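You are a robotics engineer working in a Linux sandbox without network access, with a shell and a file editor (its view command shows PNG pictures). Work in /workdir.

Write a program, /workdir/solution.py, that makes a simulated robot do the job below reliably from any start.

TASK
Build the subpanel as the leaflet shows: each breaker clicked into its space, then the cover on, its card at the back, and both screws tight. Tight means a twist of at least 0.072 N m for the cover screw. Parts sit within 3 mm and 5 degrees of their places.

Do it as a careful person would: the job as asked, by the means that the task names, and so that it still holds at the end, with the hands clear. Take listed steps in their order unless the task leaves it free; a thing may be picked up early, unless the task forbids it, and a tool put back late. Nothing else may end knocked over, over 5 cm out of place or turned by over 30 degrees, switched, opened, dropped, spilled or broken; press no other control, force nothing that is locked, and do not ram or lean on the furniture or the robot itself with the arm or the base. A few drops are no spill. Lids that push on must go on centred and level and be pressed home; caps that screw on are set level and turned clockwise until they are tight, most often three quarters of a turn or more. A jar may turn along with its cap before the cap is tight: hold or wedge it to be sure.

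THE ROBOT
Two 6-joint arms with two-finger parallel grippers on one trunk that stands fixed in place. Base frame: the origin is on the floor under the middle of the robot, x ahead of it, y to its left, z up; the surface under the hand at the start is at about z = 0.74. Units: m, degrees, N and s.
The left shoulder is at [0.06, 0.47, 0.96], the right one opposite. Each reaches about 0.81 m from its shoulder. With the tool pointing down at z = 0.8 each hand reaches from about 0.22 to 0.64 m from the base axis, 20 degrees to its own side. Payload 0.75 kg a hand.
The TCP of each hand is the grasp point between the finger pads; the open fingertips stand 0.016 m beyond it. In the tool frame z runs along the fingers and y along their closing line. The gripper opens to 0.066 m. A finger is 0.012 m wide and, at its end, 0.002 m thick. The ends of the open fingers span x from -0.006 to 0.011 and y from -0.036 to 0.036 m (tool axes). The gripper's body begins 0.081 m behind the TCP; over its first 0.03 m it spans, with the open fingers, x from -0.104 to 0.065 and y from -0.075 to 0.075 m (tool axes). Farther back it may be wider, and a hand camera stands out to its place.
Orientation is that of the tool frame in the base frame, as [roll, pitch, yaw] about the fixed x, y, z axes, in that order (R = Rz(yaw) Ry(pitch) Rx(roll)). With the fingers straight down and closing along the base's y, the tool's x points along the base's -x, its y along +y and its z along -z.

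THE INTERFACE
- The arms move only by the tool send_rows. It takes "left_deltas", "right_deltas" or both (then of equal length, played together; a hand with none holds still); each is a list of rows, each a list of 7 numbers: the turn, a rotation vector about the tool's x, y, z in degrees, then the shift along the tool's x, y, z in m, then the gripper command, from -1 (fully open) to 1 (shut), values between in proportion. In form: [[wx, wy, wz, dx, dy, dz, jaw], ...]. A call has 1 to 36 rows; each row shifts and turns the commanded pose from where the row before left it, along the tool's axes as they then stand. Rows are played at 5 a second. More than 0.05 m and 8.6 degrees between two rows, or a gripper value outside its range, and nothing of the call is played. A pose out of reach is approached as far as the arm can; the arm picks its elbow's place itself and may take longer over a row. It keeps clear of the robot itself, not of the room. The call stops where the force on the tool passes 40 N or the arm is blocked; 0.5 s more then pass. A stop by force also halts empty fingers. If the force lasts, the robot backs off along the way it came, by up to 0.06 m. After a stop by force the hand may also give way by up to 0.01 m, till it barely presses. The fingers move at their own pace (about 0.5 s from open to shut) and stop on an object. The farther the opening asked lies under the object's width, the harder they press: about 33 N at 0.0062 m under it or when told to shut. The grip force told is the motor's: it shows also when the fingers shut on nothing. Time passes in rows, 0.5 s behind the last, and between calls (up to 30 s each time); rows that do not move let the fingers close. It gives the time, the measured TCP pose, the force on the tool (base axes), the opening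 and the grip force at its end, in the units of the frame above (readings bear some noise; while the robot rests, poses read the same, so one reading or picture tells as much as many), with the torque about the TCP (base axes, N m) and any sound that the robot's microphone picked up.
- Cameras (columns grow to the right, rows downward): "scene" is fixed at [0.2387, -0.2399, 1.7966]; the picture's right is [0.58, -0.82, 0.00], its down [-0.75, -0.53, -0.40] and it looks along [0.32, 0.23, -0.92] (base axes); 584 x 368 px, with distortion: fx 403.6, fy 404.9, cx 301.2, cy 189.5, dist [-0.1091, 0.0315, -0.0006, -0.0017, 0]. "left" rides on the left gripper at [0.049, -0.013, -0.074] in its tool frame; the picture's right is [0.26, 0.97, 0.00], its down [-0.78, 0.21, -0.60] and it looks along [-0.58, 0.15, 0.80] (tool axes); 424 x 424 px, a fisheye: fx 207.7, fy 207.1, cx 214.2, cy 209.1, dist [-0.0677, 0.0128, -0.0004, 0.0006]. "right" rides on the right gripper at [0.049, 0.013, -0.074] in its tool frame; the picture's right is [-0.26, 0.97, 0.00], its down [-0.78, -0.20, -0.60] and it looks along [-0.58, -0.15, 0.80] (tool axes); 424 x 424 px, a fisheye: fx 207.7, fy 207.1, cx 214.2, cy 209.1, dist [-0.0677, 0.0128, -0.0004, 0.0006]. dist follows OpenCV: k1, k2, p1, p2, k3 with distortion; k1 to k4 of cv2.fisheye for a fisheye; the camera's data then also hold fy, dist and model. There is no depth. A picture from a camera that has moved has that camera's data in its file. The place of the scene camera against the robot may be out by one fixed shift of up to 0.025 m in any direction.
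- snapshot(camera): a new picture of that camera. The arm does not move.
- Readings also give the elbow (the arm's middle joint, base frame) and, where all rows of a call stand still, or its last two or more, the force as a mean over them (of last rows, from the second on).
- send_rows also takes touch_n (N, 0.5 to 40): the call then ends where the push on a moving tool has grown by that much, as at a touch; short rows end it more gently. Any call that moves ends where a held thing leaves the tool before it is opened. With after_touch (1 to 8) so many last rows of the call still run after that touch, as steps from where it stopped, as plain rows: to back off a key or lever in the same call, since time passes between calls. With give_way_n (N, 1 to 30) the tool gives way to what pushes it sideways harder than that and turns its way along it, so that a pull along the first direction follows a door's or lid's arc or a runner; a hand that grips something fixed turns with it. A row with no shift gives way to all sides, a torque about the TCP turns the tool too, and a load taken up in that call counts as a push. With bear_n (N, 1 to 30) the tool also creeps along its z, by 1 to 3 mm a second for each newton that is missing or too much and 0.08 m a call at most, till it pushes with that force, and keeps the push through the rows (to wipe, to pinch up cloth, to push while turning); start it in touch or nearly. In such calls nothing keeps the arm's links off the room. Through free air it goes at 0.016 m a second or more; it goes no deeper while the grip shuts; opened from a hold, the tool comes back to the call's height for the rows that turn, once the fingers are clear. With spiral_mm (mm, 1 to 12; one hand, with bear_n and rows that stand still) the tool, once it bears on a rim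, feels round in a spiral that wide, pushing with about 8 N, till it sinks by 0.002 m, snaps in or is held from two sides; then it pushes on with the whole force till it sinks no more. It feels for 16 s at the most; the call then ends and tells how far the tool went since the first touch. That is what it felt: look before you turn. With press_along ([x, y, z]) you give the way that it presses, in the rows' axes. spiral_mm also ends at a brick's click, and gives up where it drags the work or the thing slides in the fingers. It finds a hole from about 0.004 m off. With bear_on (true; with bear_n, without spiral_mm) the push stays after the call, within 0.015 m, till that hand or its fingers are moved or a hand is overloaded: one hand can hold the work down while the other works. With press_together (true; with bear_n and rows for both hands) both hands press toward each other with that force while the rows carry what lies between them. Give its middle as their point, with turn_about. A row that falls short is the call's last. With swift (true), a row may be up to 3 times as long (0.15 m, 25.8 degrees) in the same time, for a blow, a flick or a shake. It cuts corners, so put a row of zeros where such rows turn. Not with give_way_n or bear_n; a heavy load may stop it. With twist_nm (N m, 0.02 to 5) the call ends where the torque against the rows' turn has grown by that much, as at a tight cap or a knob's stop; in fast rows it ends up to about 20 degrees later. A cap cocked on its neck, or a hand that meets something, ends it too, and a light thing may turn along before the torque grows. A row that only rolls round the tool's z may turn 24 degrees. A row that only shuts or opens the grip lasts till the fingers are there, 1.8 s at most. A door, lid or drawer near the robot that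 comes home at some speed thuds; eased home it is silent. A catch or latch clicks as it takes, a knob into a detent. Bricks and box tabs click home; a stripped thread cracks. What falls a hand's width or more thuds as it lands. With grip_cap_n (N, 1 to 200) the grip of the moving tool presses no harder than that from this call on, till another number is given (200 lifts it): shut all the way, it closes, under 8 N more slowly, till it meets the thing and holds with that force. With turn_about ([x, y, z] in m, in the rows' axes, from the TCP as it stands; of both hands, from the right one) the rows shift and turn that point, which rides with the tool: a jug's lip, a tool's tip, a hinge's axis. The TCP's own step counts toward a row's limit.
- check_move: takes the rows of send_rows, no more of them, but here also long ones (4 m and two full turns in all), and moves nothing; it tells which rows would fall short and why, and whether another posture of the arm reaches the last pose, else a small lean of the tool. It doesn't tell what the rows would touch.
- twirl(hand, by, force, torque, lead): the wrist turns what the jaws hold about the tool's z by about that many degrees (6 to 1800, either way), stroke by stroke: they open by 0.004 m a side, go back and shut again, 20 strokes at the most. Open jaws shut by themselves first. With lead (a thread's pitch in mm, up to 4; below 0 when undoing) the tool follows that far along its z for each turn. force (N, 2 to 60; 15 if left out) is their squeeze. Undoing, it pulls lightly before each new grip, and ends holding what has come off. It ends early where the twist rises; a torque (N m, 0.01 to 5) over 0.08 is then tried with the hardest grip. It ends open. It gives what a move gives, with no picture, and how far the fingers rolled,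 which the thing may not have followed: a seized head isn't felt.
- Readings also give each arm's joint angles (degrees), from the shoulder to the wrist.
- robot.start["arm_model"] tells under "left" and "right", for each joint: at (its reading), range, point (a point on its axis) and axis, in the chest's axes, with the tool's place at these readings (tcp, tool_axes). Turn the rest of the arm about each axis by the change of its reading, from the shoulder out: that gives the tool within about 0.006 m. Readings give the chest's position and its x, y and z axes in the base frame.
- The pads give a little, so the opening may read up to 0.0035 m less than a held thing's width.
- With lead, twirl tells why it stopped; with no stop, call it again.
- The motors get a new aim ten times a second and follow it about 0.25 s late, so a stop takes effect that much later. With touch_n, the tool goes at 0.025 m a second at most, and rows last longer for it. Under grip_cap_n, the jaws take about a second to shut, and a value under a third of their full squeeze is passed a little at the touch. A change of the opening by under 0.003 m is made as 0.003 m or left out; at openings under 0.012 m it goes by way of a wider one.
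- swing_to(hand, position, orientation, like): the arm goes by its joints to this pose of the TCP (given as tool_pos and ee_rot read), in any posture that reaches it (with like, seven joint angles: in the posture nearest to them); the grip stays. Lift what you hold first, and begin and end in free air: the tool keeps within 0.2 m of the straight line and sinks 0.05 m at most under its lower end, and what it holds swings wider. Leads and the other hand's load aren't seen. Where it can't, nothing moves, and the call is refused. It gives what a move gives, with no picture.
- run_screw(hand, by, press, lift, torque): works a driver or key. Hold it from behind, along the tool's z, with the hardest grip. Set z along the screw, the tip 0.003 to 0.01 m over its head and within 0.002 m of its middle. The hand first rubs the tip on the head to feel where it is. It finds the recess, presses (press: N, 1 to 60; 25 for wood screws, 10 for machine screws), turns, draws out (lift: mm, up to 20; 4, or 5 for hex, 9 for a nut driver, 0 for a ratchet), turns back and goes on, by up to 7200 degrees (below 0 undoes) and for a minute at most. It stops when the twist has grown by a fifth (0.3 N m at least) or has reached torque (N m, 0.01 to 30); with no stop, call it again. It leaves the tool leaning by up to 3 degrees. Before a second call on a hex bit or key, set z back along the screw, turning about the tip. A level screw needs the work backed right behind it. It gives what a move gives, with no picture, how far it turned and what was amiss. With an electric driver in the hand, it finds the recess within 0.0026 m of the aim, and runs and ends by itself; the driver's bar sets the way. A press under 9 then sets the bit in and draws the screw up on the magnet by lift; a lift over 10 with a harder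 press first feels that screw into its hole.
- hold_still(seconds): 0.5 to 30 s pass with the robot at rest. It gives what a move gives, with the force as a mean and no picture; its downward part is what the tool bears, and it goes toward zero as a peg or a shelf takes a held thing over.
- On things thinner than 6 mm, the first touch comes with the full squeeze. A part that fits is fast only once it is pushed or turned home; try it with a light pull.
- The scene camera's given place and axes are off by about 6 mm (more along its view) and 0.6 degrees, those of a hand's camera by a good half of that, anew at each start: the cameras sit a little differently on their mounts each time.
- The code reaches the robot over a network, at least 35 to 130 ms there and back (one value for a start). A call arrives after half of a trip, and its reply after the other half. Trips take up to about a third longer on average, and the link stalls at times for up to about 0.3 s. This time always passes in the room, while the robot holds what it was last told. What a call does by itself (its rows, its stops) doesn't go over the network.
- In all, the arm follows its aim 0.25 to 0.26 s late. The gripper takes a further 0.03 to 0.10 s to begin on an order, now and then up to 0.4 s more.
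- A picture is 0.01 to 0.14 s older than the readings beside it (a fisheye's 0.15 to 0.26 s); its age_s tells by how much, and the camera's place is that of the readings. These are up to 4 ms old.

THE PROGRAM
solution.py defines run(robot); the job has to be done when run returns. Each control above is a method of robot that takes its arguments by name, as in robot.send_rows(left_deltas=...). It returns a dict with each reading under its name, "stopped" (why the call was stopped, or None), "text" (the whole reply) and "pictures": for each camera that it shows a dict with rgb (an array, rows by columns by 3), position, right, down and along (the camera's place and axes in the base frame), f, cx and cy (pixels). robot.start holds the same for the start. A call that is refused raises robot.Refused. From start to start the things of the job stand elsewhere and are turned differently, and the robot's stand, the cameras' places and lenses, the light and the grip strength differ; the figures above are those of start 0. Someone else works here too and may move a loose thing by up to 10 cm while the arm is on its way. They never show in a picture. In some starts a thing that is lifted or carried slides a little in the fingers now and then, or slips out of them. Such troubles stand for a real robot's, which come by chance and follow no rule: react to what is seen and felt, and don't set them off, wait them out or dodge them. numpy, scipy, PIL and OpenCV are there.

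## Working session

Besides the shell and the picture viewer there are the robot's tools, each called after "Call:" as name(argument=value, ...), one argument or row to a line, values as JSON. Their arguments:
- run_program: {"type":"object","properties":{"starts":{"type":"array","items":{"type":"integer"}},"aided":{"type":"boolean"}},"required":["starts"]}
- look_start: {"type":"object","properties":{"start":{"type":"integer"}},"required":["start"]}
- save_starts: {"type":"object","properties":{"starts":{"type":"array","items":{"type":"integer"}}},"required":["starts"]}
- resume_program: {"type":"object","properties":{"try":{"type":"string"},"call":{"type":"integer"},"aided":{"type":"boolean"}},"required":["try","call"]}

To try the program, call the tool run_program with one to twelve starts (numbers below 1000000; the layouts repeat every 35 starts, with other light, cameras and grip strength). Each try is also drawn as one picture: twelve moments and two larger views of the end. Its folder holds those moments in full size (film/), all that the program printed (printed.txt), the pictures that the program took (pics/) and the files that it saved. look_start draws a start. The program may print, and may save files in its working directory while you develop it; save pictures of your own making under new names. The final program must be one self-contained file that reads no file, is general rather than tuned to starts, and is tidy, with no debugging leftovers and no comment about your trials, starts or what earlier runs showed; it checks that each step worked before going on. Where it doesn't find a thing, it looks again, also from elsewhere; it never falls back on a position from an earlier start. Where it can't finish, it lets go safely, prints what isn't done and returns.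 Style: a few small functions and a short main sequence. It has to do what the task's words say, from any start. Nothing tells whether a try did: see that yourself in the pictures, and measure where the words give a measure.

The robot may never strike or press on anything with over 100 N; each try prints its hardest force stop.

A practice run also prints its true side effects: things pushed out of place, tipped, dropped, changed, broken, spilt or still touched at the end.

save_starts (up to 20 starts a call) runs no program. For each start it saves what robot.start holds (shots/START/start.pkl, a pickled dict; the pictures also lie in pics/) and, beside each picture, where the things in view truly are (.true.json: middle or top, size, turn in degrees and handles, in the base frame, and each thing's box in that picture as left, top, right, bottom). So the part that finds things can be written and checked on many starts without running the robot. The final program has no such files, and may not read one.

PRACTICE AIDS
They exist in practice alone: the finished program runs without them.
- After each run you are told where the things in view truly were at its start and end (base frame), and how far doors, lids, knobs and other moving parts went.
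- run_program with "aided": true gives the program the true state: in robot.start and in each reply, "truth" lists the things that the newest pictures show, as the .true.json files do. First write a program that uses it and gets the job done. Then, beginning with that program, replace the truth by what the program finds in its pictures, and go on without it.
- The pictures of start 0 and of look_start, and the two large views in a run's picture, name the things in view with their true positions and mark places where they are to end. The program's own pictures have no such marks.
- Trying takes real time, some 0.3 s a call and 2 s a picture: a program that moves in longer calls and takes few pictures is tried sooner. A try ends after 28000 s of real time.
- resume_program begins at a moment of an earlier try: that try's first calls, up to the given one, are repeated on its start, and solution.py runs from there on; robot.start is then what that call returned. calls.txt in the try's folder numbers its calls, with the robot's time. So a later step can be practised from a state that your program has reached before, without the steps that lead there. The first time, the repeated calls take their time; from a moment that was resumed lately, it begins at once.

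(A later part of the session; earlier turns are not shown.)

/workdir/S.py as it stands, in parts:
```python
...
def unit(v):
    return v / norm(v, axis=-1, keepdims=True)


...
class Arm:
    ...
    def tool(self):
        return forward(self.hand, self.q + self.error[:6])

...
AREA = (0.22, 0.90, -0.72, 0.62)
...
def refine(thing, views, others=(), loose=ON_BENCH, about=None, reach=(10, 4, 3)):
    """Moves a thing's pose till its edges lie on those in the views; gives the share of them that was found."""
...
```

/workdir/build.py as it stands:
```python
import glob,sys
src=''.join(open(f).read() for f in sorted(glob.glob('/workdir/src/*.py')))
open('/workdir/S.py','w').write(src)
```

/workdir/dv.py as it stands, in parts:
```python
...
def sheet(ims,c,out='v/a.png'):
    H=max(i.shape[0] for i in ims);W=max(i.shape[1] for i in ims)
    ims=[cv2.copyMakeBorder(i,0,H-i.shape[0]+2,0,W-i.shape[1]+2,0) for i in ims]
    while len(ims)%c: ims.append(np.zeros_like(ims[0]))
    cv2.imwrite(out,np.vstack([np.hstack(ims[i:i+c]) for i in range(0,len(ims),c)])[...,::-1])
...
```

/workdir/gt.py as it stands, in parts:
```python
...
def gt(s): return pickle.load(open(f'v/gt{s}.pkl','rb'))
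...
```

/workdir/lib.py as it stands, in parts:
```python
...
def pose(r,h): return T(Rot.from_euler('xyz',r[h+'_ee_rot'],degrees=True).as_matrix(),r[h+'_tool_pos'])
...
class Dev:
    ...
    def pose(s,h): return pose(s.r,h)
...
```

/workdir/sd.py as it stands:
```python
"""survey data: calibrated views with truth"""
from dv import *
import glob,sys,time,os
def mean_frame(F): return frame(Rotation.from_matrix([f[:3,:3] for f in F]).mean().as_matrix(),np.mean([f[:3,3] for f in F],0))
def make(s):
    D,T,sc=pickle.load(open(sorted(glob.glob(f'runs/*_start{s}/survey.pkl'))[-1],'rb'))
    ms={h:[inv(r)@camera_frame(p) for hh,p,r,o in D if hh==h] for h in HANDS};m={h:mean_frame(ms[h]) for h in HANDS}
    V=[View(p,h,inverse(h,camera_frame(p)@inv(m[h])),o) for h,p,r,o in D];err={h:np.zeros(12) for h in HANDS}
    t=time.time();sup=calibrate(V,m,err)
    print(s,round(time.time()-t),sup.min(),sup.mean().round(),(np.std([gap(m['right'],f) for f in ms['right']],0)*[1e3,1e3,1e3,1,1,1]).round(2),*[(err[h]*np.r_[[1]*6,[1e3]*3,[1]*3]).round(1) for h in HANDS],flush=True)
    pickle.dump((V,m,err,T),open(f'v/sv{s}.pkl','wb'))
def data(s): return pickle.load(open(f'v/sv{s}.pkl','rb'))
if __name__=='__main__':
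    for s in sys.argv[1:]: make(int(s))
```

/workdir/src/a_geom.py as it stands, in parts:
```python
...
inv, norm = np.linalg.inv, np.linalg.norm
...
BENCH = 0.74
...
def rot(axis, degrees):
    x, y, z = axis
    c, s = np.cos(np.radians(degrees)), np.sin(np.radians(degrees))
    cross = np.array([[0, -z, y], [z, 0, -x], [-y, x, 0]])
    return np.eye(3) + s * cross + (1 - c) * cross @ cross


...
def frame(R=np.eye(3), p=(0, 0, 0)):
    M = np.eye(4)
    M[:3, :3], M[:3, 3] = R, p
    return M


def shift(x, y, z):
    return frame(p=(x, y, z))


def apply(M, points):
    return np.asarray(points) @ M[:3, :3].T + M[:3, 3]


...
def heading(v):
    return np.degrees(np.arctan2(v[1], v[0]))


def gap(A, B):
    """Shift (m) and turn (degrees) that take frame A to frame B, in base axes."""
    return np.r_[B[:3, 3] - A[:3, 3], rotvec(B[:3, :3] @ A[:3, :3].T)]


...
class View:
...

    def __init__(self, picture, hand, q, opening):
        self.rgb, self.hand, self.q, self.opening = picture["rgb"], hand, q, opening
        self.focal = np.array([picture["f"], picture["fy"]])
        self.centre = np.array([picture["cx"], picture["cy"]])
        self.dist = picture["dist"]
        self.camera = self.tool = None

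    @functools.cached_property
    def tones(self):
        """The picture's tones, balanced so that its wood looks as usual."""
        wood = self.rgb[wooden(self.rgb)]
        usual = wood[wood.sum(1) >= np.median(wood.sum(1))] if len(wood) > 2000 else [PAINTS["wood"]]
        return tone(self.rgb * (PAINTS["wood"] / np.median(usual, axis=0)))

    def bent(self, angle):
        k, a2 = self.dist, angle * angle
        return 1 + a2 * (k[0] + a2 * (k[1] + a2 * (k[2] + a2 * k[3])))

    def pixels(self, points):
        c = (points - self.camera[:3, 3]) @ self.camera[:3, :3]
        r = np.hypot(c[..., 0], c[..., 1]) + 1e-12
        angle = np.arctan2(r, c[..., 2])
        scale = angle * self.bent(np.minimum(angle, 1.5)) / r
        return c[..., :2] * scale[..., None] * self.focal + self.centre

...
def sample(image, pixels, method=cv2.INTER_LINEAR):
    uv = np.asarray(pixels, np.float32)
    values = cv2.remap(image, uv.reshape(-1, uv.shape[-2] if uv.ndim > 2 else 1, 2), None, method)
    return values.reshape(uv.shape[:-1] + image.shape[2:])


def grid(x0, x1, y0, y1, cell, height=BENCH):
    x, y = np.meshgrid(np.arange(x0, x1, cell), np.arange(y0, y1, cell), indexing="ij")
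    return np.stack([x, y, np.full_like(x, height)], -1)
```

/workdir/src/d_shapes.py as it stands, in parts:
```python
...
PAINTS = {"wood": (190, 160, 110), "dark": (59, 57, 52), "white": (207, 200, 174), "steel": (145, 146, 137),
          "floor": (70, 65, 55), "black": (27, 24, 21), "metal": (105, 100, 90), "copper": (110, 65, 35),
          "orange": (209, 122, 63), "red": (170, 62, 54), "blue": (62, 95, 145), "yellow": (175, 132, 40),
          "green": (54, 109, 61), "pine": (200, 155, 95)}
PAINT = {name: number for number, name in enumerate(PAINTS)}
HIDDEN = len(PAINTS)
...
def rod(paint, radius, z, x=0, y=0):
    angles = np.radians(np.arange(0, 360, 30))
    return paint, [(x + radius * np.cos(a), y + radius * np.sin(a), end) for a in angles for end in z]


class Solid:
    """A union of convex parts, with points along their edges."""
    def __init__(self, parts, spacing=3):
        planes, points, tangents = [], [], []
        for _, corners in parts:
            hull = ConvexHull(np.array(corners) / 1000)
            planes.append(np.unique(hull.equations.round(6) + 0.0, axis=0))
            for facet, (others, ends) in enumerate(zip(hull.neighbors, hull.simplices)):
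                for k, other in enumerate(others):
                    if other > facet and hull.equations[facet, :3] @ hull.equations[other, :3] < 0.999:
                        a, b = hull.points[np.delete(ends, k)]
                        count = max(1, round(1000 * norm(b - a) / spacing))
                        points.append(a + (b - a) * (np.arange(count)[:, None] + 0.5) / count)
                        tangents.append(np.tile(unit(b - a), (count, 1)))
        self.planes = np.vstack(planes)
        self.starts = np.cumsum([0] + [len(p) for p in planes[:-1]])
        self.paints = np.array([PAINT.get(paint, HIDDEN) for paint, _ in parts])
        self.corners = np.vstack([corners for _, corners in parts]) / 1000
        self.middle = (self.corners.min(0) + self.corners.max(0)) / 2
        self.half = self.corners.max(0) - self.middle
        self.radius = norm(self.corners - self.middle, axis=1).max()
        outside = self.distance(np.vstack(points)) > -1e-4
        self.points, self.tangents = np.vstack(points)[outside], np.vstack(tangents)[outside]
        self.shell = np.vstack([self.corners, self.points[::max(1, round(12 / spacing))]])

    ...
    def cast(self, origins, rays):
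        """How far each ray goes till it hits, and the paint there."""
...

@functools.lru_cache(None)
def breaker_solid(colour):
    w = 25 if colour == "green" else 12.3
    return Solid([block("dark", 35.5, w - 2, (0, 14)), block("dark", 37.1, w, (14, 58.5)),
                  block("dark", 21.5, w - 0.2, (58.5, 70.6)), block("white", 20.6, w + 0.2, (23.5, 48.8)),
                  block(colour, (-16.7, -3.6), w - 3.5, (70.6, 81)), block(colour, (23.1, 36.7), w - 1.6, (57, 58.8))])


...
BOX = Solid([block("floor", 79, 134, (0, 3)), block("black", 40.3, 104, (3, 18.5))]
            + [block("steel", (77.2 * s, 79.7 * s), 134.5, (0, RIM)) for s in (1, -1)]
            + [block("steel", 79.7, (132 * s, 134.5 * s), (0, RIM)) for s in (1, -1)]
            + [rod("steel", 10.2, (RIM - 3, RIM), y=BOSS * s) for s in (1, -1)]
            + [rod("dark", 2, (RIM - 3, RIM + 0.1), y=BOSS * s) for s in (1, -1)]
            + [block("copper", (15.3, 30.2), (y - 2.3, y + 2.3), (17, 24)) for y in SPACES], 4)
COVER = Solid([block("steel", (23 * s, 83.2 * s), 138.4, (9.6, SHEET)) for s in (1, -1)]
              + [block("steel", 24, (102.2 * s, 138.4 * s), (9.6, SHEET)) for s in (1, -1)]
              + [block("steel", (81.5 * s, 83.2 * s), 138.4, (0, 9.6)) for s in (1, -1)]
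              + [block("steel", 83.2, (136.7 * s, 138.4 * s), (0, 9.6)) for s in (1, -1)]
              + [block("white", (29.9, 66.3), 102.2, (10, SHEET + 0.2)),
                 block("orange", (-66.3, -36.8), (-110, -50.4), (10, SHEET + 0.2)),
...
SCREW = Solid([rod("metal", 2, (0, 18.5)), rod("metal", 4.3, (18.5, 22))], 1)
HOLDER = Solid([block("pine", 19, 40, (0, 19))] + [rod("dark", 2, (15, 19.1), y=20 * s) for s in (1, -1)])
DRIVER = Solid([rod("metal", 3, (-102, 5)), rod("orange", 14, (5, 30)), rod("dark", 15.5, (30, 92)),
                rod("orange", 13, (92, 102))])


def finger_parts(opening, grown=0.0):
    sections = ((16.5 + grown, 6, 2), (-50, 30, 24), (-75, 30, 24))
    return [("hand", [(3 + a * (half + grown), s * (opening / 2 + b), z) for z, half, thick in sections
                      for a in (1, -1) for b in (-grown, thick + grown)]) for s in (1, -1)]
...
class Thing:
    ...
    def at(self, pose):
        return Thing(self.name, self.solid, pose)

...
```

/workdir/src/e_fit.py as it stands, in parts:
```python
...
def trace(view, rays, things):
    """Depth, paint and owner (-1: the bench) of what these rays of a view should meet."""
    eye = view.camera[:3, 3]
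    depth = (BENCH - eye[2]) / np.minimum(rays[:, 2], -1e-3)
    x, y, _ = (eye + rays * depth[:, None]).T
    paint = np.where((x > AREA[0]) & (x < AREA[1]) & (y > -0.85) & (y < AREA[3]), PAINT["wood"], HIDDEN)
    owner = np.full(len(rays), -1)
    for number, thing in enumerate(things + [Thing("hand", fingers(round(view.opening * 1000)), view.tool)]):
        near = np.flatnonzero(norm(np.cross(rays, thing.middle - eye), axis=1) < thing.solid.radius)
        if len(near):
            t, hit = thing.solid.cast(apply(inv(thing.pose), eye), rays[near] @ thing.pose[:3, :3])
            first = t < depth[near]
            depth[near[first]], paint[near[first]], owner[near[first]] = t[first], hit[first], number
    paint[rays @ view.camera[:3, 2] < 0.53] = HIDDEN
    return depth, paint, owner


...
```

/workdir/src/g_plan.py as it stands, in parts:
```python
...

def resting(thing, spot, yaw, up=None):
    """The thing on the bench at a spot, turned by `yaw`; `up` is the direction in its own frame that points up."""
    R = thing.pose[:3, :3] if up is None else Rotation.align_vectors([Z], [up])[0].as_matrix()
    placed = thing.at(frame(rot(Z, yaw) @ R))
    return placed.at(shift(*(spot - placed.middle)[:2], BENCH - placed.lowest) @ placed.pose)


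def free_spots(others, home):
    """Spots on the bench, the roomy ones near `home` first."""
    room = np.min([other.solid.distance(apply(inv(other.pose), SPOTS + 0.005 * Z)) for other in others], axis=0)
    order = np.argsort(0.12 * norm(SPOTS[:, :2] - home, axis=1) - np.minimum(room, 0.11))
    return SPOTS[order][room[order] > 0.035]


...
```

View /workdir/v/a.png

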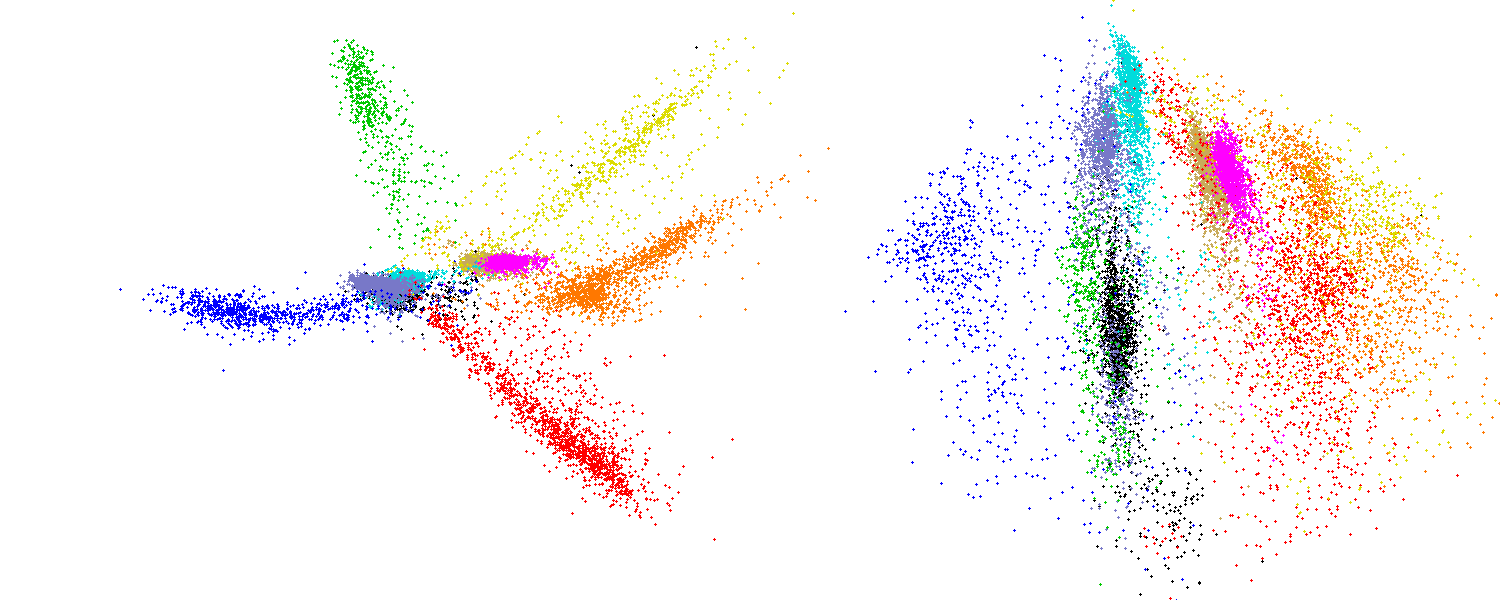

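```bash
cd /workdir && python3 - <<'E'
from sd import *
for s in (0,3,6):
    V,m,err,T=data(s)
    print([t for t in T if t['name'] in('leaflet','cover screw holder')][:2])
V,m,err,T=data(6)
v=V[7];ims=[v.rgb,V[8].rgb,V[4].rgb];sheet(ims,3)
E
```

```text
[{'name': 'cover screw holder', 'centre': [0.65, -0.43, 0.749], 'size': [0.08, 0.038, 0.019], 'yaw': -90.0, 'tilt': 0, 'foot_top_z': [0.74, 0.759]}, {'name': 'leaflet', 'centre': [0.873, -0.149, 0.873], 'size': [0.42, 0.193, 0.265], 'yaw': -88.0, 'tilt': 0, 'foot_top_z': [0.74, 1.005]}]
[{'name': 'cover screw holder', 'centre': [0.66, -0.457, 0.749], 'size': [0.08, 0.038, 0.019], 'yaw': -102.0, 'tilt': 0, 'foot_top_z': [0.74, 0.759]}, {'name': 'leaflet', 'centre': [0.805, -0.138, 0.873], 'size': [0.42, 0.193, 0.265], 'yaw': -84.0, 'tilt': 0, 'foot_top_z': [0.74, 1.005]}]
[{'name': 'cover screw holder', 'centre': [0.6, -0.38, 0.749], 'size': [0.08, 0.038, 0.019], 'yaw': -90.0, 'tilt': 0, 'foot_top_z': [0.74, 0.759]}, {'name': 'leaflet', 'centre': [0.843, -0.136, 0.873], 'size': [0.42, 0.193, 0.265], 'yaw': -93.0, 'tilt': 0, 'foot_top_z': [0.74, 1.005]}]
```

View /workdir/v/a.png

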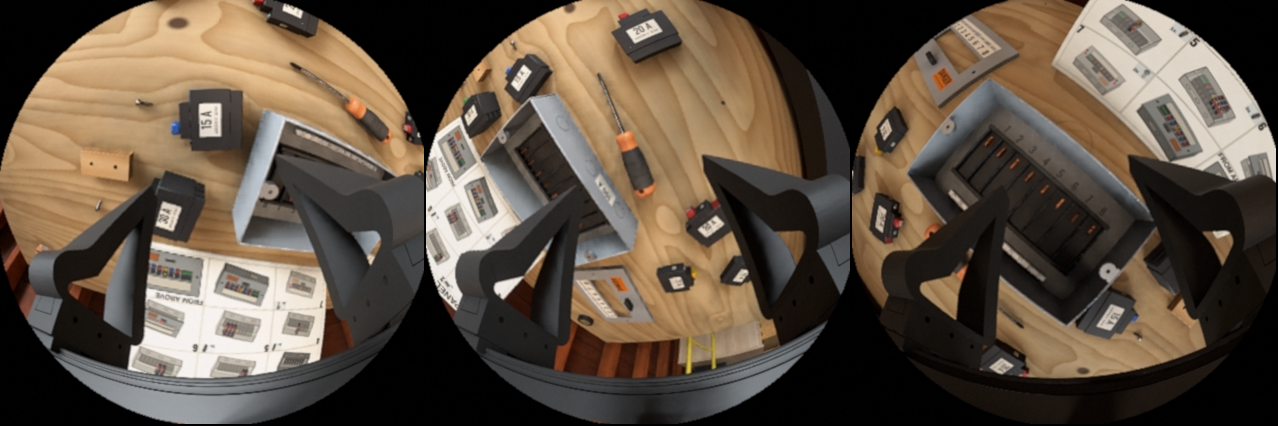

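```bash
cd /workdir && python3 - <<'E'
s=open('src/d_shapes.py').read()
s=s.replace('''                rod("orange", 13, (92, 102))])
''','''                rod("orange", 13, (92, 102))])
LEAFLET = Solid([("white", [(x, y, z) for x, z in ((0, 0), (0, 3), (190, 265), (193, 0)) for y in (-210, 210)])], 10)
COLOURS = ("green", "red", "blue", "yellow")
SOLIDS = {"box": BOX, "cover": COVER, "screw": SCREW, "holder": HOLDER, "driver": DRIVER, "leaflet": LEAFLET,
          **{colour: breaker_solid(colour) for colour in COLOURS}}
''').replace('@functools.lru_cache(None)\ndef breaker_solid','def breaker_solid')
open('src/d_shapes.py','w').write(s)
s=open('src/a_geom.py').read()
s=s.replace('''    def bent(self, angle):''','''    @functools.cached_property
    def clear(self):
        """Where the picture shows the room and not the hand."""
        rays = self.rays(np.stack(np.meshgrid(*[np.arange(1.5, n, 4) for n in self.rgb.shape[1::-1]]), -1))
        clear = trace(self, rays.reshape(-1, 3), [])[1].reshape(rays.shape[:2]) != HIDDEN
        return cv2.resize(cv2.erode(clear.astype(np.uint8), np.ones((3, 3))), self.rgb.shape[1::-1])

    def bent(self, angle):''')
open('src/a_geom.py','w').write(s)
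s=open('src/e_fit.py').read()
s=s.replace('''    paint = np.where((x > AREA[0]) & (x < AREA[1]) & (y > -0.85) & (y < AREA[3]), PAINT["wood"], HIDDEN)''','''    paint = np.where((x > 0.18) & (x < 1.1) & (y > -0.85) & (y < 0.75), PAINT["wood"], HIDDEN)''')
s=s.replace("paint[rays @ view.camera[:3, 2] < 0.53] = HIDDEN","paint[(rays @ view.camera[:3, 2] < 0.53) | (rays @ view.tool[:3, 2] < 0.25)] = HIDDEN")
open('src/e_fit.py','w').write(s)
E
cat > src/f_find.py <<'E'


# ---------------------------------------------------------------- finding things

LOOKS = {"wood": (5.0, 1.03, 0.17, 0.6, 0.22, 0.08), "dark": (4.1, 0.2, 0.04, 0.5, 0.22, 0.1),
         "white": (5.45, 0.27, 0.09, 0.35, 0.2, 0.08), "steel": (5.0, 0.05, 0.06, 0.55, 0.2, 0.08),
         "floor": (4.4, 0.25, 0.07, 0.6, 0.22, 0.1), "black": (3.6, 0.25, 0.03, 0.45, 0.3, 0.12),
         "metal": (4.4, 0.35, 0.07, 0.7, 0.25, 0.1), "copper": (4.2, 1.1, 0.0, 0.6, 0.5, 0.15),
         "orange": (4.75, 2.2, 0.1, 0.7, 0.5, 0.17), "red": (4.5, 1.7, -0.62, 0.9, 0.6, 0.22),
         "blue": (4.6, -1.2, -0.05, 0.9, 0.5, 0.12), "yellow": (4.8, 2.1, 0.68, 0.9, 0.7, 0.22),
         "green": (4.5, -0.05, 0.88, 0.8, 0.35, 0.33), "pine": (5.1, 1.25, 0.17, 0.25, 0.1, 0.05)}
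LOOK = np.array([LOOKS[name] for name in PAINTS], np.float32)
UPS = {"driver": [X], "screw": [rot(Y, -82) @ Z], **{colour: [Z, -Y, Y, X, -X] for colour in COLOURS}}


def likeness(tones, paint):
    """How well tones fit a paint, from 0 to 1."""
    miss = (tones - LOOK[paint, :3]) / LOOK[paint, 3:]
    return np.minimum(1, np.exp(0.5 - 0.5 * np.einsum("...c,...c", miss, miss)))


def sight(view, points):
    """How well a view shows upward faces at these points."""
    away = view.camera[:3, 3] - points
    square = np.einsum("...c,...c", away, away)
    return sample(view.clear, view.pixels(points)) * np.maximum(away[..., 2], 0) ** 4 / square ** 3


def resting(thing, spot, yaw, up=None):
    """The thing on the bench at a spot, turned by `yaw`; `up` is the direction in its own frame that points up."""
    R = thing.pose[:3, :3] if up is None else Rotation.align_vectors([Z], [up])[0].as_matrix()
    placed = thing.at(frame(rot(Z, yaw) @ R))
    return placed.at(shift(*(spot - placed.middle)[:2], BENCH - placed.lowest) @ placed.pose)


def probes(thing, cell):
    """For each paint that shows from above, points that have it; the wood right around the thing counts too."""
    reach = thing.solid.radius + 4 * cell
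    points = grid(-reach, reach, -reach, reach, cell / 2, 1.2)
    depth, paint = thing.solid.cast(apply(inv(thing.pose), points.reshape(-1, 3)), -thing.pose[2:3, :3])
    hit = np.isfinite(depth).reshape(points.shape[:2])
    away = cv2.distanceTransform(np.uint8(~hit), cv2.DIST_L2, 3)
    paint = np.where(hit, paint.reshape(hit.shape), np.where((away > 2) & (away < 6), PAINT["wood"], HIDDEN))
    points[..., 2] = np.where(hit, 1.2 - depth.reshape(hit.shape), BENCH)
    groups = {}
    for number in np.unique(paint[paint < HIDDEN]):
        inner = cv2.erode(np.uint8(paint == number), np.ones((3, 3))) & (points[..., 2] < BENCH + 0.09)
        if inner.sum() >= 4:
            groups[number] = np.random.default_rng(0).permutation(points[inner > 0])[:36 if inner.sum() > 99 else 8]
    return groups


class Scan:
    """Maps of the paints that several views show at each height over a part of the bench."""

    def __init__(self, views, area, cell):
        self.views, self.cell, self.points = views, cell, grid(*area, cell).astype(np.float32)
        self.level = functools.lru_cache(None)(self.level)

    def level(self, number):
        points = self.points + np.float32(1.5 * self.cell * number * Z)
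        maps, total = np.zeros((HIDDEN,) + points.shape[:2], np.float32), np.full(points.shape[:2], 0.1)
        for view in self.views:
            weight = sight(view, points)
            seen = weight > 0.3
            if seen.any():
                tones = sample(view.tones, view.pixels(points))[seen]
                maps[:, seen] += likeness(tones, np.arange(HIDDEN)[:, None]) * weight[seen]
                total[seen] += weight[seen]
        return np.float32(maps / total)

    def candidates(self, name, count):
        """The likeliest poses of a thing, best first."""
        found, (rows, columns, _) = [], self.points.shape
        for up in UPS.get(name, [Z]):
            thing = resting(Thing(name, SOLIDS[name], np.eye(4)), np.zeros(3), 0, up)
            groups, pad = probes(thing, self.cell), int(thing.solid.radius / self.cell) + 8
            padded = functools.lru_cache(None)(lambda level, paint: np.pad(self.level(level)[paint], pad))
            best, angle = np.zeros((2, rows, columns), np.float32)
            limit = 45 if name in ("box", "leaflet") else 180
            for yaw in np.arange(-limit, limit, min(15, 130 * self.cell / thing.solid.radius)):
                score = np.ones_like(best)
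                for paint, points in groups.items():
                    cells = np.round((points @ rot(Z, yaw).T - BENCH * Z) / self.cell / [1, 1, 1.5]).astype(int)
                    score *= 0.05 + sum(padded(k, paint)[pad + i:pad + i + rows, pad + j:pad + j + columns]
                                        for i, j, k in cells) / len(cells)
                angle[score > best], best = yaw, np.maximum(best, score)
            for i, j in np.argwhere((best == cv2.dilate(best, np.ones((9, 9)))) & (best > 0.15 ** len(groups))):
                found.append((best[i, j] ** (1 / len(groups)), self.points[i, j], angle[i, j], thing))
        return [(score, resting(thing, spot, yaw)) for score, spot, yaw, thing in
                sorted(found, key=lambda entry: -entry[0])[:count]]
E
python3 - <<'E'
s=open('src/g_plan.py').read()
a=s.index('def resting(');b=s.index('def free_spots')
open('src/g_plan.py','w').write(s[:a]+s[b:])
E
python3 build.py
cat > t1.py <<'E'
from gt import *
for s in map(int,sys.argv[1:]):
    V,m,err,T=data(s);th=gt(s);t0=time.time();sc=Scan(V,(.2,.9,-.68,.6),.004);print('start',s)
    for n in SOLIDS:
        if n=='screw': continue
        C=sc.candidates(n,6);o=[]
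        for k,c in C:
            g=[t for t in th if t.name==n and norm(t.middle-c.middle)<.03]
            o.append(f'{k:.2f}'+(f'*({norm(g[0].middle-c.middle)*1e3:.0f},{norm(gap(g[0].pose,c.pose)[3:]):.0f})' if g else ''))
        print('  ',n,*o,(C[0][1].pose[:2,3],heading(C[0][1].pose[:3,0]),[(t['centre'],t['yaw']) for t in T if t['name']==n]) if n=='leaflet' and C else '',round(time.time()-t0,1))
E
export OMP_NUM_THREADS=1; python3 t1.py 0 2
```

```text
start 0
   box 0.74*(3,0) 0.65*(22,7) 0.61 0.59 0.59 0.56  1.8
   cover 0.85*(5,0) 0.50 0.48 0.47 0.46 0.46  2.7
   holder 0.77*(10,38) 0.76 0.75 0.75 0.74 0.74  2.7
   driver 0.60 0.60*(5,180) 0.60 0.53 0.49 0.48  2.9
   leaflet 0.58 0.56 0.54 0.53 0.51 0.50 (array([ 0.7835, -0.1798]), np.float64(-0.1049596014176598), [([0.873, -0.149, 0.873], -88.0)]) 5.4
   green 0.84*(2,3) 0.71*(11,180) 0.61*(27,94) 0.60 0.58 0.55  5.7
   red 0.84*(3,3) 0.80*(2,5) 0.80*(6,180) 0.77*(5,180) 0.64*(3,11) 0.60  6.1
   blue 0.85*(2,4) 0.81*(5,180) 0.81*(2,1) 0.78*(2,180) 0.65 0.60  6.4
   yellow 0.89*(3,1) 0.83*(4,180) 0.56 0.52 0.50 0.49  6.7
start 2
   box 0.76*(2,1) 0.57 0.56 0.54 0.54 0.54  1.8
   cover 0.87*(3,2) 0.52 0.51 0.49 0.48 0.47  2.7
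   holder 0.79 0.78 0.78*(20,169) 0.74 0.74 0.74  2.8
   driver 0.79*(3,180) 0.64 0.56 0.53 0.50 0.47  3.0
   leaflet 0.68 0.63 0.62 0.62 0.61 0.60 (array([ 0.7084, -0.2347]), np.float64(-7.912792987959824), [([0.824, -0.161, 0.873], -100.0)]) 5.7
   green 0.89*(3,0) 0.76*(12,180) 0.62 0.58 0.50 0.47  6.1
   red 0.89*(2,0) 0.85*(2,180) 0.84*(1,3) 0.80*(3,180) 0.71*(4,2) 0.69*(6,90)  6.4
   blue 0.88*(2,2) 0.83*(2,180) 0.74*(3,12) 0.65*(4,91) 0.60 0.55*(17,91)  6.8
   yellow 0.84*(4,3) 0.78*(3,180) 0.51 0.50 0.47 0.47  7.1
```

```bash
cd /workdir && cat > t1.py <<'E'
from gt import *
ims=[]
for s in range(12):
    V,m,err,T=data(s);th=gt(s);h=[t for t in th if t.name=='holder'][0];x,y,_=h.middle
    P=grid(x-.12,x+.12,y-.15,y+.15,.002,BENCH+.019)[::-1,::-1].astype(np.float32);W=np.array([sight(v,P) for v in V])[...,None]
    I=np.array([sample(v.tones,v.pixels(P)) for v in V]);I=(I*W).sum(0)/(W.sum(0)+1e-3)
    f=I[...,1]+.6*(I[...,0]-5.1)
    ims+=[cv2.applyColorMap(np.uint8(np.clip((f-.7)*350,0,255)),cv2.COLORMAP_JET)[...,::-1],np.uint8(np.clip((I[...,:1]-4.2)*200,0,255)).repeat(3,2)]
sheet([cv2.resize(i,None,fx=1.5,fy=1.5) for i in ims],6)
E
python3 t1.py
```

```text
(no output)
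```

View /workdir/v/a.png

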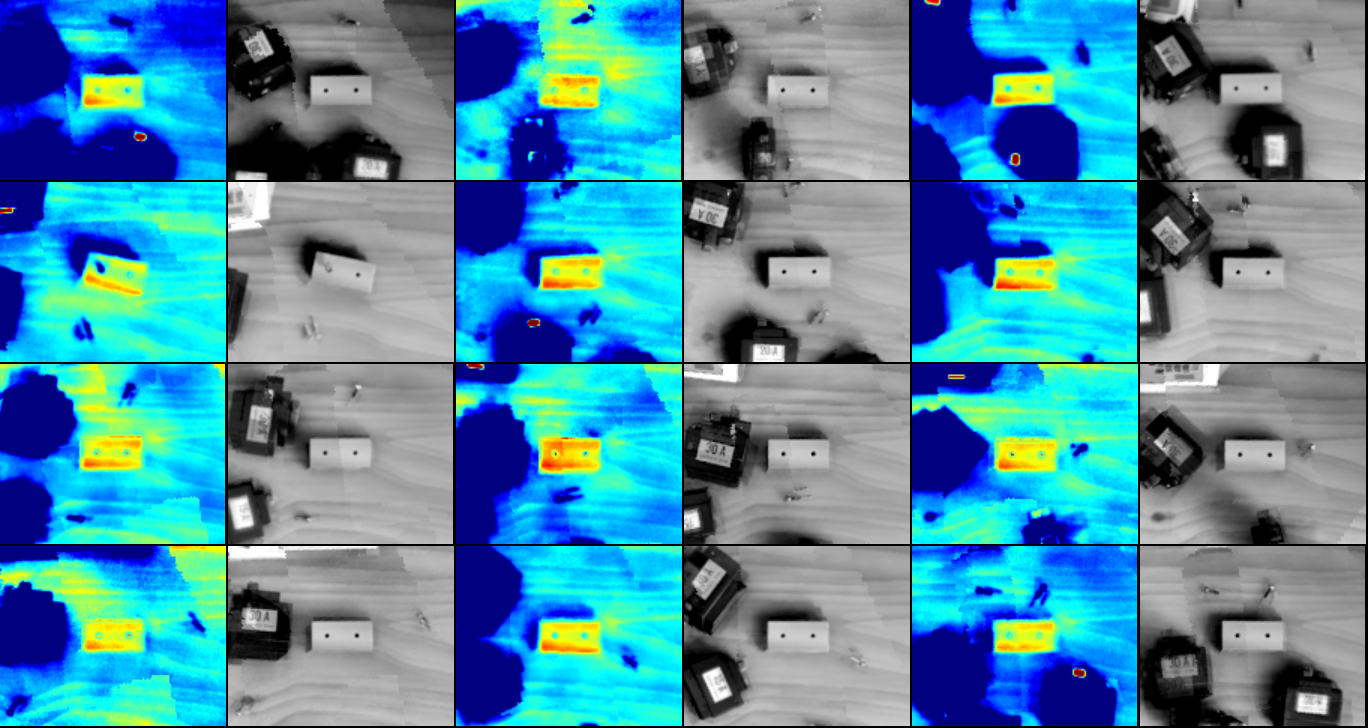

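```bash
cd /workdir && python3 - <<'E'
s=open('src/f_find.py').read()
a=s.index('LOOKS = ');b=s.index('UPS = ')
s=s[:a]+'''# For each paint: its usual tone, the spread of that, and how much warmer it looks in the shade.
LOOKS = {"wood": (5.0, 0.98, 0.17, 0.6, 0.17, 0.08, 0.4), "pine": (5.1, 1.24, 0.17, 0.3, 0.07, 0.05, 0.6),
         "dark": (4.1, 0.2, 0.04, 0.5, 0.22, 0.1, 0), "white": (5.45, 0.27, 0.09, 0.35, 0.2, 0.08, 0),
         "steel": (5.0, 0.05, 0.06, 0.55, 0.2, 0.08, 0), "floor": (4.4, 0.25, 0.07, 0.6, 0.22, 0.1, 0),
         "black": (3.6, 0.25, 0.03, 0.45, 0.3, 0.12, 0), "metal": (4.7, 0.5, 0.09, 0.8, 0.25, 0.1, 0.5),
         "copper": (4.2, 1.1, 0.0, 0.6, 0.5, 0.15, 0), "orange": (4.75, 2.2, 0.1, 0.7, 0.5, 0.17, 0),
         "red": (4.5, 1.7, -0.62, 0.9, 0.6, 0.22, 0), "blue": (4.6, -1.2, -0.05, 0.9, 0.5, 0.12, 0),
         "yellow": (4.8, 2.1, 0.68, 0.9, 0.7, 0.22, 0), "green": (4.5, -0.05, 0.88, 0.8, 0.35, 0.33, 0)}
LOOK = np.array([LOOKS[name] for name in PAINTS], np.float32)
'''+s[b:]
s=s.replace('''    miss = (tones - LOOK[paint, :3]) / LOOK[paint, 3:]
''','''    miss = tones - LOOK[paint, :3]
    miss[..., 1] += LOOK[paint, 6] * miss[..., 0]
    miss /= LOOK[paint, 3:6]
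''')
s=s.replace("(away > 2) & (away < 6)","(away > 3) & (away < 8)").replace("thing.solid.radius + 4 * cell","thing.solid.radius + 5 * cell")
s+='''

def agreement(thing, views, others):
    """How well the views show each of the thing's paints where it should be, from 0 to 1."""
    points, total, weight = apply(thing.pose, thing.solid.inner), np.zeros(HIDDEN + 1), np.zeros(HIDDEN + 1)
    for view in views:
        away = points - view.camera[:3, 3]
        _, paint, owner = trace(view, unit(away), [thing] + [other for other in others if other is not thing])
        own = (owner == 0) & (paint < HIDDEN)
        if own.any():
            near = 1 / norm(away[own], axis=1) ** 3
            np.add.at(total, paint[own], near * likeness(sample(view.tones, view.pixels(points[own])), paint[own]))
            np.add.at(weight, paint[own], near)
    shown = weight > 0.01 * weight.sum()
    return np.exp(np.log(0.02 + total[shown] / weight[shown]).mean()) if shown.any() else 0.0


def best_views(thing, views, count=6):
    points = apply(thing.pose, thing.solid.inner)
    return sorted(views, key=lambda view: -sight(view, points).mean())[:count]
'''
open('src/f_find.py','w').write(s)
s=open('src/d_shapes.py').read()
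s=s.replace('''        self.shell = ''','''        mix = np.random.default_rng(0).dirichlet
        self.inner = np.vstack([mix(np.full(len(corners), 2 / len(corners)), 40) @ corners for _, corners in parts]) / 1000
        self.shell = ''')
open('src/d_shapes.py','w').write(s)
E
python3 build.py
cat > t1.py <<'E'
from gt import *
for s in map(int,sys.argv[1:]):
    V,m,err,T=data(s);th=gt(s);t0=time.time();sc=Scan(V,(.2,.9,-.68,.6),.004);print('start',s)
    for n in SOLIDS:
        if n=='screw': C=Scan(V,(.3,.8,-.62,-.1),.0015).candidates(n,5)
        else: C=sc.candidates(n,{'red':7,'blue':5}.get(n,3))
        o=[]
        for k,c in C:
            W=best_views(c,V);oth=[t for t in th if norm(t.middle-c.middle)>.03 and t.name!='screw'];f=refine(c,W,oth,reach=(5,3));a=agreement(c,W,oth)
            g=[t for t in th if t.name==n and norm(t.middle-c.middle)<.03]
            o.append(f'{k*100:.0f}/{f*100:.0f}/{a*100:.0f}'+(f'*({norm(g[0].middle-c.middle)*1e3:.0f},{np.degrees(np.arccos(min(1,g[0].pose[:3,2]@c.pose[:3,2]))) if n in("driver","screw") else norm(gap(g[0].pose,c.pose)[3:]):.0f})' if g else ''))
        print('  ',n,*o,(apply(C[0][1].pose,[.0965,0,0])[:2],round(heading(C[0][1].pose[:3,0])),[(t['centre'],t['yaw']+90) for t in T if t['name']==n]) if n=='leaflet' and C else '',round(time.time()-t0,1))
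E
export OMP_NUM_THREADS=1; python3 t1.py 0 2 > /tmp/a & python3 t1.py 1 3; wait; cat /tmp/a
```

```text
start 1
   box 72/84/80*(0,0) 56/13/43 54/8/33  2.3
   cover 92/87/80*(0,0) 51/13/14 48/5/25  3.6
   screw 95/49/86*(4,164) 86/58/96*(3,116) 77/15/65 74/45/86 74/30/79  6.0
   holder 91/20/11 90/19/11 85/20/12  6.2
   driver 86/62/79*(1,0) 55/32/43 52/18/33  6.6
   leaflet 70/84/81 65/54/65 63/32/56 (array([ 0.8455, -0.11  ]), -1, [([0.847, -0.105, 0.873], -1.0)]) 9.0
   green 90/79/92*(0,0) 81/58/53*(1,180) 62/29/24*(12,92)  9.5
   red 90/79/76*(1,0) 85/57/66*(5,180) 75/71/50*(0,0) 64/46/24*(6,90) 63/66/51*(0,0) 60/28/36*(17,172) 57/41/34*(3,90)  10.2
   blue 91/82/86*(0,0) 90/81/79*(0,0) 84/67/29*(0,180) 83/50/72*(5,180) 55/9/17  10.8
   yellow 87/80/82*(1,0) 77/53/74*(6,180) 55/21/39  11.3
start 3
   box 74/75/87*(0,0) 62/12/49 61/11/50  2.3
   cover 85/86/74*(0,0) 53/11/20 52/12/10  3.7
   screw 94/47/79*(2,63) 91/66/91 88/27/91 86/60/75 84/48/95  6.3
   holder 66/26/8 43/9/6 40/12/5  6.4
   driver 84/58/78*(1,0) 60/21/40 53/13/41  6.9
   leaflet 61/12/53 61/34/63 61/48/75 (array([ 0.8488, -0.2666]), -28, [([0.805, -0.138, 0.873], 6.0)]) 9.6
   green 80/62/53*(1,180) 79/75/89*(0,0) 56/37/39*(16,90)  10.2
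   red 88/74/81*(1,0) 86/79/79*(0,0) 86/52/71*(4,180) 81/65/73*(0,0) 80/68/30*(0,180) 80/50/28*(1,180) 66/6/12  10.9
   blue 93/82/88*(0,0) 89/73/82*(0,0) 83/51/68*(5,180) 81/45/66*(5,180) 60/14/42  11.5
   yellow 80/77/77*(0,0) 74/61/55*(0,180) 60/15/31  12.0
start 0
   box 73/76/88*(0,0) 66/8/43 64/9/42  2.3
   cover 88/85/78*(0,0) 51/16/14 48/9/12  3.7
   screw 97/49/97*(10,115) 88/63/70 86/58/57 81/72/79 81/67/82  6.4
   holder 71/12/8*(12,133) 47/8/6 44/27/7  6.6
   driver 67/60/75*(0,0) 62/32/53 55/9/33  7.0
   leaflet 59/57/60 56/48/64 56/16/18 (array([ 0.8796, -0.1825]), 3, [([0.873, -0.149, 0.873], 2.0)]) 9.6
   green 82/75/85*(0,0) 78/50/69*(7,180) 62/13/13  10.1
   red 86/76/83*(0,0) 85/52/63*(5,180) 85/79/85*(0,0) 75/50/70*(5,180) 64/71/50*(1,0) 59/33/18*(12,91) 59/38/23*(6,90)  10.8
   blue 87/51/69*(5,180) 85/78/83*(0,0) 80/77/82*(0,0) 75/49/75*(5,180) 64/23/32  11.5
   yellow 92/76/76*(0,0) 86/49/67*(6,180) 55/9/8  12.0
start 2
   box 75/75/79*(0,0) 63/19/60*(20,14) 57/8/37  2.3
   cover 89/86/84*(1,0) 53/9/15 52/7/10  3.8
   screw 98/40/99*(12,164) 89/44/83*(11,76) 88/59/90 84/54/88 83/58/72  6.3
   holder 70/11/11*(4,41) 43/16/4 42/22/4  6.5
   driver 80/56/75*(1,0) 60/34/43 57/27/50  6.9
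   leaflet 69/47/67 67/49/66 67/79/82 (array([ 0.8074, -0.2317]), -8, [([0.824, -0.161, 0.873], -10.0)]) 9.4
   green 81/44/67*(5,180) 80/67/87*(0,0) 64/11/15  9.9
   red 88/80/85*(0,0) 87/45/70*(5,180) 85/67/81*(0,0) 79/48/69*(5,180) 76/68/50*(0,0) 70/37/50*(4,90) 59/9/6  10.7
   blue 93/83/90*(1,0) 84/50/71*(5,180) 75/75/67*(0,0) 65/44/29*(5,90) 57/17/6  11.3
   yellow 88/78/77*(0,0) 81/50/67*(5,180) 50/10/8  11.8
```

```bash
cd /workdir && python3 - <<'E'
s=open('src/f_find.py').read()
a=s.index('    hit = np.isfinite');b=s.index('    groups = {}')
s=s[:a]+'''    height, paint = (1.2 - depth).reshape(points.shape[:2]), paint.reshape(points.shape[:2])
    low = abs(height - BENCH) < 0.09
    away = cv2.distanceTransform(np.uint8(~low), cv2.DIST_L2, 3)
    paint = np.where(low, paint, np.where((away > 3) & (away < 8) & np.isinf(height), PAINT["wood"], HIDDEN))
    points[..., 2] = np.where(low, height, BENCH)
'''+s[b:]
s=s.replace(''' & (points[..., 2] < BENCH + 0.09)''','')
s=s.replace('''            padded = functools.lru_cache(None)(lambda level, paint: np.pad(self.level(level)[paint], pad))
''','''            padded = functools.lru_cache(None)(lambda level, paint: np.pad(self.shows(level, paint, thing), pad))
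''')
s=s.replace('''    def candidates(''','''    def shows(self, level, paint, thing):
        maps = self.level(level)
        return maps[paint] * (1 - maps[thing.solid.paints[0]]) if paint == PAINT["wood"] else maps[paint]

    def candidates(''')
open('src/f_find.py','w').write(s)
s=open('gt.py').read()
open('gt.py','w').write(s)
E
python3 build.py
cat > t1.py <<'E'
from gt import *
for s in map(int,sys.argv[1:]):
    V,m,err,T=data(s);th=gt(s);t0=time.time();sc=Scan(V,(.2,.9,-.68,.6),.004);print('start',s,end=' ')
    for n in ('screw','holder','leaflet'):
        if n=='screw': C=Scan(V,(.3,.8,-.62,-.1),.0015).candidates(n,5)
        else: C=sc.candidates(n,3)
        o=[]
        for k,c in C:
            g=[t for t in th if t.name==n and norm(t.middle-c.middle)<.02]
            if n=='leaflet':
                W=best_views(c,V);oth=[t for t in th if t.name!='screw'];f=refine(c,W,oth,reach=(16,8,3));a=agreement(c,W,oth)
                t=[t for t in T if t['name']==n][0];o.append(f'{k*100:.0f}/{f*100:.0f}/{a*100:.0f}{((apply(c.pose,[.0965,0,0])-t["centre"])[:2]*1e3).round()},{heading(c.pose[:3,0])-t["yaw"]-90:.0f}')
            else: o.append(f'{k*100:.0f}'+(f'*({norm(g[0].middle-c.middle)*1e3:.0f},{heading(g[0].pose[:3,2 if n=="screw" else 0]):.0f},{heading(c.pose[:3,2 if n=="screw" else 0]):.0f})' if g else ''))
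        print('|',*o,end=' ')
    print()
E
export OMP_NUM_THREADS=1; python3 t1.py 0 2 4 6 8 10 > /tmp/a & python3 t1.py 1 3 5 7 9 11; wait; cat /tmp/a
```

```text
start 1 | 91*(3,107,-75) 80*(5,-129,150) 72 71 71 | 82 82 78 | 65/85/81[-2. -5.],-0 65/85/81[-2. -5.],-0 60/52/74[ 1. 67.],-0 
start 3 | 90*(2,-43,15) 84 83 78 78 | 63 43 39 | 59/32/28[-30. 247.],2 58/35/21[-30. 272.],1 57/73/80[0. 2.],0 
start 5 | 90*(12,135,75) 86*(9,-78,165) 79 75 74 | 77*(13,-2,-134) 49 46 | 62/16/24[-47. 247.],20 62/17/23[-60. 285.],20 60/5/7[-172.  568.],34 
start 7 | 87*(9,-145,105) 84*(8,-93,-30) 77 77 73 | 86*(2,-1,-8) 66 65 | 66/86/78[-7.  0.],-0 61/14/14[-87. 312.],50 60/14/24[-129.  415.],-8 
start 9 | 84*(3,-69,45) 78 77*(5,-96,-45) 74 73 | 72*(14,-0,-134) 71 69 | 76/30/32[-95. 610.],13 68/30/35[-73. 521.],13 68/21/11[-121.  697.],17 
start 11 | 91*(4,-161,90) 89*(5,151,-30) 76 75 73 | 74 73*(6,-1,-8) 59 | 70/79/89[-3. -4.],-0 69/79/89[-3. -4.],-0 66/17/20[-64. 295.],28 
start 0 | 88*(10,-167,75) 82 77 77 76 | 70*(3,0,4) 46 44 | 63/82/78[2. 9.],1 61/17/19[-125.  477.],-20 60/37/19[-141.  430.],-19 
start 2 | 91*(13,-179,15) 82*(13,-61,30) 81 76 76 | 69*(8,0,38) 43 41 | 73/11/25[-38. 308.],35 71/31/20[-98. 522.],7 70/13/36[-35. 262.],35 
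start 4 | 94*(6,104,105) 86*(9,-152,135) 86 82 81 | 80*(12,-1,-134) 63 61 | 70/84/82[3. 2.],0 66/14/16[-53. 282.],25 65/13/20[-51. 260.],21 
start 6 | 92*(8,21,75) 90*(8,92,-30) 84 79 74 | 81 77*(11,-0,-157) 69 | 64/9/12[-166.  607.],43 64/10/10[-197.  612.],50 64/83/83[6. 0.],0 
start 8 | 88*(4,98,-150) 85*(8,71,135) 74 70 70 | 76 75 75*(5,-0,-8) | 70/41/21[-46. 530.],-20 69/15/20[-56. 491.],-19 65/25/25[-74. 449.],-19 
start 10 | 84*(4,-149,90) 82 81*(3,-7,60) 80 77 | 79*(3,-0,-8) 39 38 | 70/81/80[-1. -1.],0 68/13/26[-48. 279.],19 64/28/8[-96. 527.],11 
```

```bash
cd /workdir && python3 - <<'E'
s=open('src/f_find.py').read()
s=s.replace('''            padded = functools.lru_cache(None)(lambda level, paint: np.pad(self.shows(level, paint, thing), pad))
''','''            padded = functools.lru_cache(None)(lambda level, paint: np.pad(self.level(level)[paint], pad))
''')
a=s.index('    def shows(');b=s.index('    def candidates(')
s=s[:a]+s[b:]
s+='''

def warmth(view, points):
    """How orange the view is at these points, whatever the shade: pine 1.25, the bench 1, metal much less."""
    return sample(view.tones, view.pixels(points)) @ [0.6, 1, 0] - 0.6 * 5.1


def bars(views, area, height, span, length, width, count):
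    """Bars that stand out from their surroundings by their warmth: contrast, middle and heading, best first."""
    cell = min(0.004, width / 4)
    points = grid(*area, cell, BENCH + height).astype(np.float32)
    total, weight = 0, 0.1
    for view in views:
        seen = sight(view, points)
        total, weight = total + seen * np.clip((warmth(view, points) - span[0]) / (span[1] - span[0]), 0, 1), weight + seen
    level, reach = np.float32(total / weight), cell * int((length / 2 + 0.012) / cell + 1)
    offsets = grid(-reach, reach + cell / 2, -reach, reach + cell / 2, cell)
    best, angle = np.zeros((2,) + level.shape, np.float32)
    for yaw in range(0, 180, 10):
        beyond = abs(offsets @ rot(Z, yaw))[..., :2] - [length / 2, width / 2]
        ring = (beyond.max(-1) > 0.003) & (beyond.max(-1) < 0.01)
        ahead, aside = (offsets @ rot(Z, yaw))[..., :2].transpose(2, 0, 1)
        halves = [(beyond.max(-1) < 0) & (s * ahead >= 0) for s in (1, -1)]
        sides = [ring & (s * aside > 0) for s in (1, -1)]
        means = [cv2.filter2D(level, -1, np.float32(part / part.sum())) for part in halves + sides]
        score = np.minimum(*means[:2]) - np.maximum(*means[2:])
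        angle[score > best], best = yaw, np.maximum(best, score)
    peaks = np.argwhere((best == cv2.dilate(best, np.ones((15, 15)))) & (best > 0.1))
    return sorted([(best[i, j], points[i, j], angle[i, j]) for i, j in peaks], key=lambda bar: -bar[0])[:count]
'''
open('src/f_find.py','w').write(s)
E
python3 build.py
cat > t1.py <<'E'
from gt import *
for s in map(int,sys.argv[1:]):
    V,m,err,T=data(s);th=gt(s);t0=time.time();print('start',s,end=' ')
    for n,C in (('screw',bars(V,(.3,.8,-.62,-.1),.003,(1.0,.3),.02,.005,5)),('holder',bars(V,(.3,.8,-.62,-.1),.019,(.95,1.25),.078,.036,3))):
        o=[]
        for k,p,a in C:
            g=[t for t in th if t.name==n and norm(t.middle-p)<.025]
            o.append(f'{k*100:.0f}'+(f'*({norm((g[0].middle-p)[:2])*1e3:.0f},{heading(g[0].pose[:3,2 if n=="screw" else 1]):.0f},{a:.0f})' if g else ''))
        print('|',*o,end=' ')
    print(round(time.time()-t0,1))
E
export OMP_NUM_THREADS=1; python3 t1.py 0 2 4 6 8 10 > /tmp/a & python3 t1.py 1 3 5 7 9 11; wait; cat /tmp/a
```

```text
start 1 | 75*(4,107,110) 44 43*(1,-129,0) 36 33 | 36*(1,90,90) 29 16 1.5
start 3 | 70*(2,-43,20) 65 53 51 49 | 23 22 16 1.3
start 5 | 68*(10,135,70) 67*(9,-78,170) 48 48 43 | 50*(4,88,90) 25 23 1.3
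start 7 | 64 64*(6,-145,90) 53*(7,-93,150) 43 36 | 46*(4,89,90) 24 22 1.2
start 9 | 71 60*(5,-69,50) 55*(2,-96,150) 54 42 | 36 35*(2,90,90) 29 1.2
start 11 | 72*(3,-161,80) 66*(4,151,150) 55 51 41 | 51*(3,89,90) 19 15 1.2
start 0 | 63*(12,-167,70) 62 52 50*(8,0,120) 44 | 42*(6,90,90) 18 16 1.4
start 2 | 65*(14,-179,0) 64*(12,-61,20) 53 52 50 | 52*(1,90,90) 24 17 1.3
start 4 | 72*(7,104,110) 67 58*(9,-152,140) 41 35 | 54*(4,89,90) 22 14 1.3
start 6 | 66 62*(8,21,80) 57*(10,92,150) 53 50 | 39*(2,90,90) 31 22 1.3
start 8 | 72*(9,71,130) 69*(6,98,40) 56 51 38 | 43*(2,90,90) 26 23 1.3
start 10 | 67 58*(5,-149,90) 51 42*(4,-7,50) 41 | 50*(3,90,90) 49 12 1.3
```

```bash
cd /workdir && cat > t1.py <<'E'
from gt import *
ims=[]
for s in (3,9,10,0):
    V,m,err,T=data(s);th=gt(s);A=(.3,.8,-.62,-.1)
    for hgt,span,l,w,n in ((.003,(1.0,.3),.02,.005,5),(.019,(.95,1.25),.078,.036,3)):
        P=grid(*A,.0015,BENCH+hgt).astype(np.float32);W=np.array([sight(v,P) for v in V]);I=np.array([np.clip((warmth(v,P)-span[0])/(span[1]-span[0]),0,1) for v in V])
        im=np.uint8((I*W).sum(0)/(W.sum(0)+.1)*255)[...,None].repeat(3,2).copy()
        for k,p,a in bars(V,A,hgt,span,l,w,n): cv2.circle(im,(int((p[1]-A[2])/.0015),int((p[0]-A[0])/.0015)),12,(255,0,0))
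        ims.append(im[::-1,::-1].copy())
sheet(ims,4)
E
python3 t1.py
```

```text
(no output)
```

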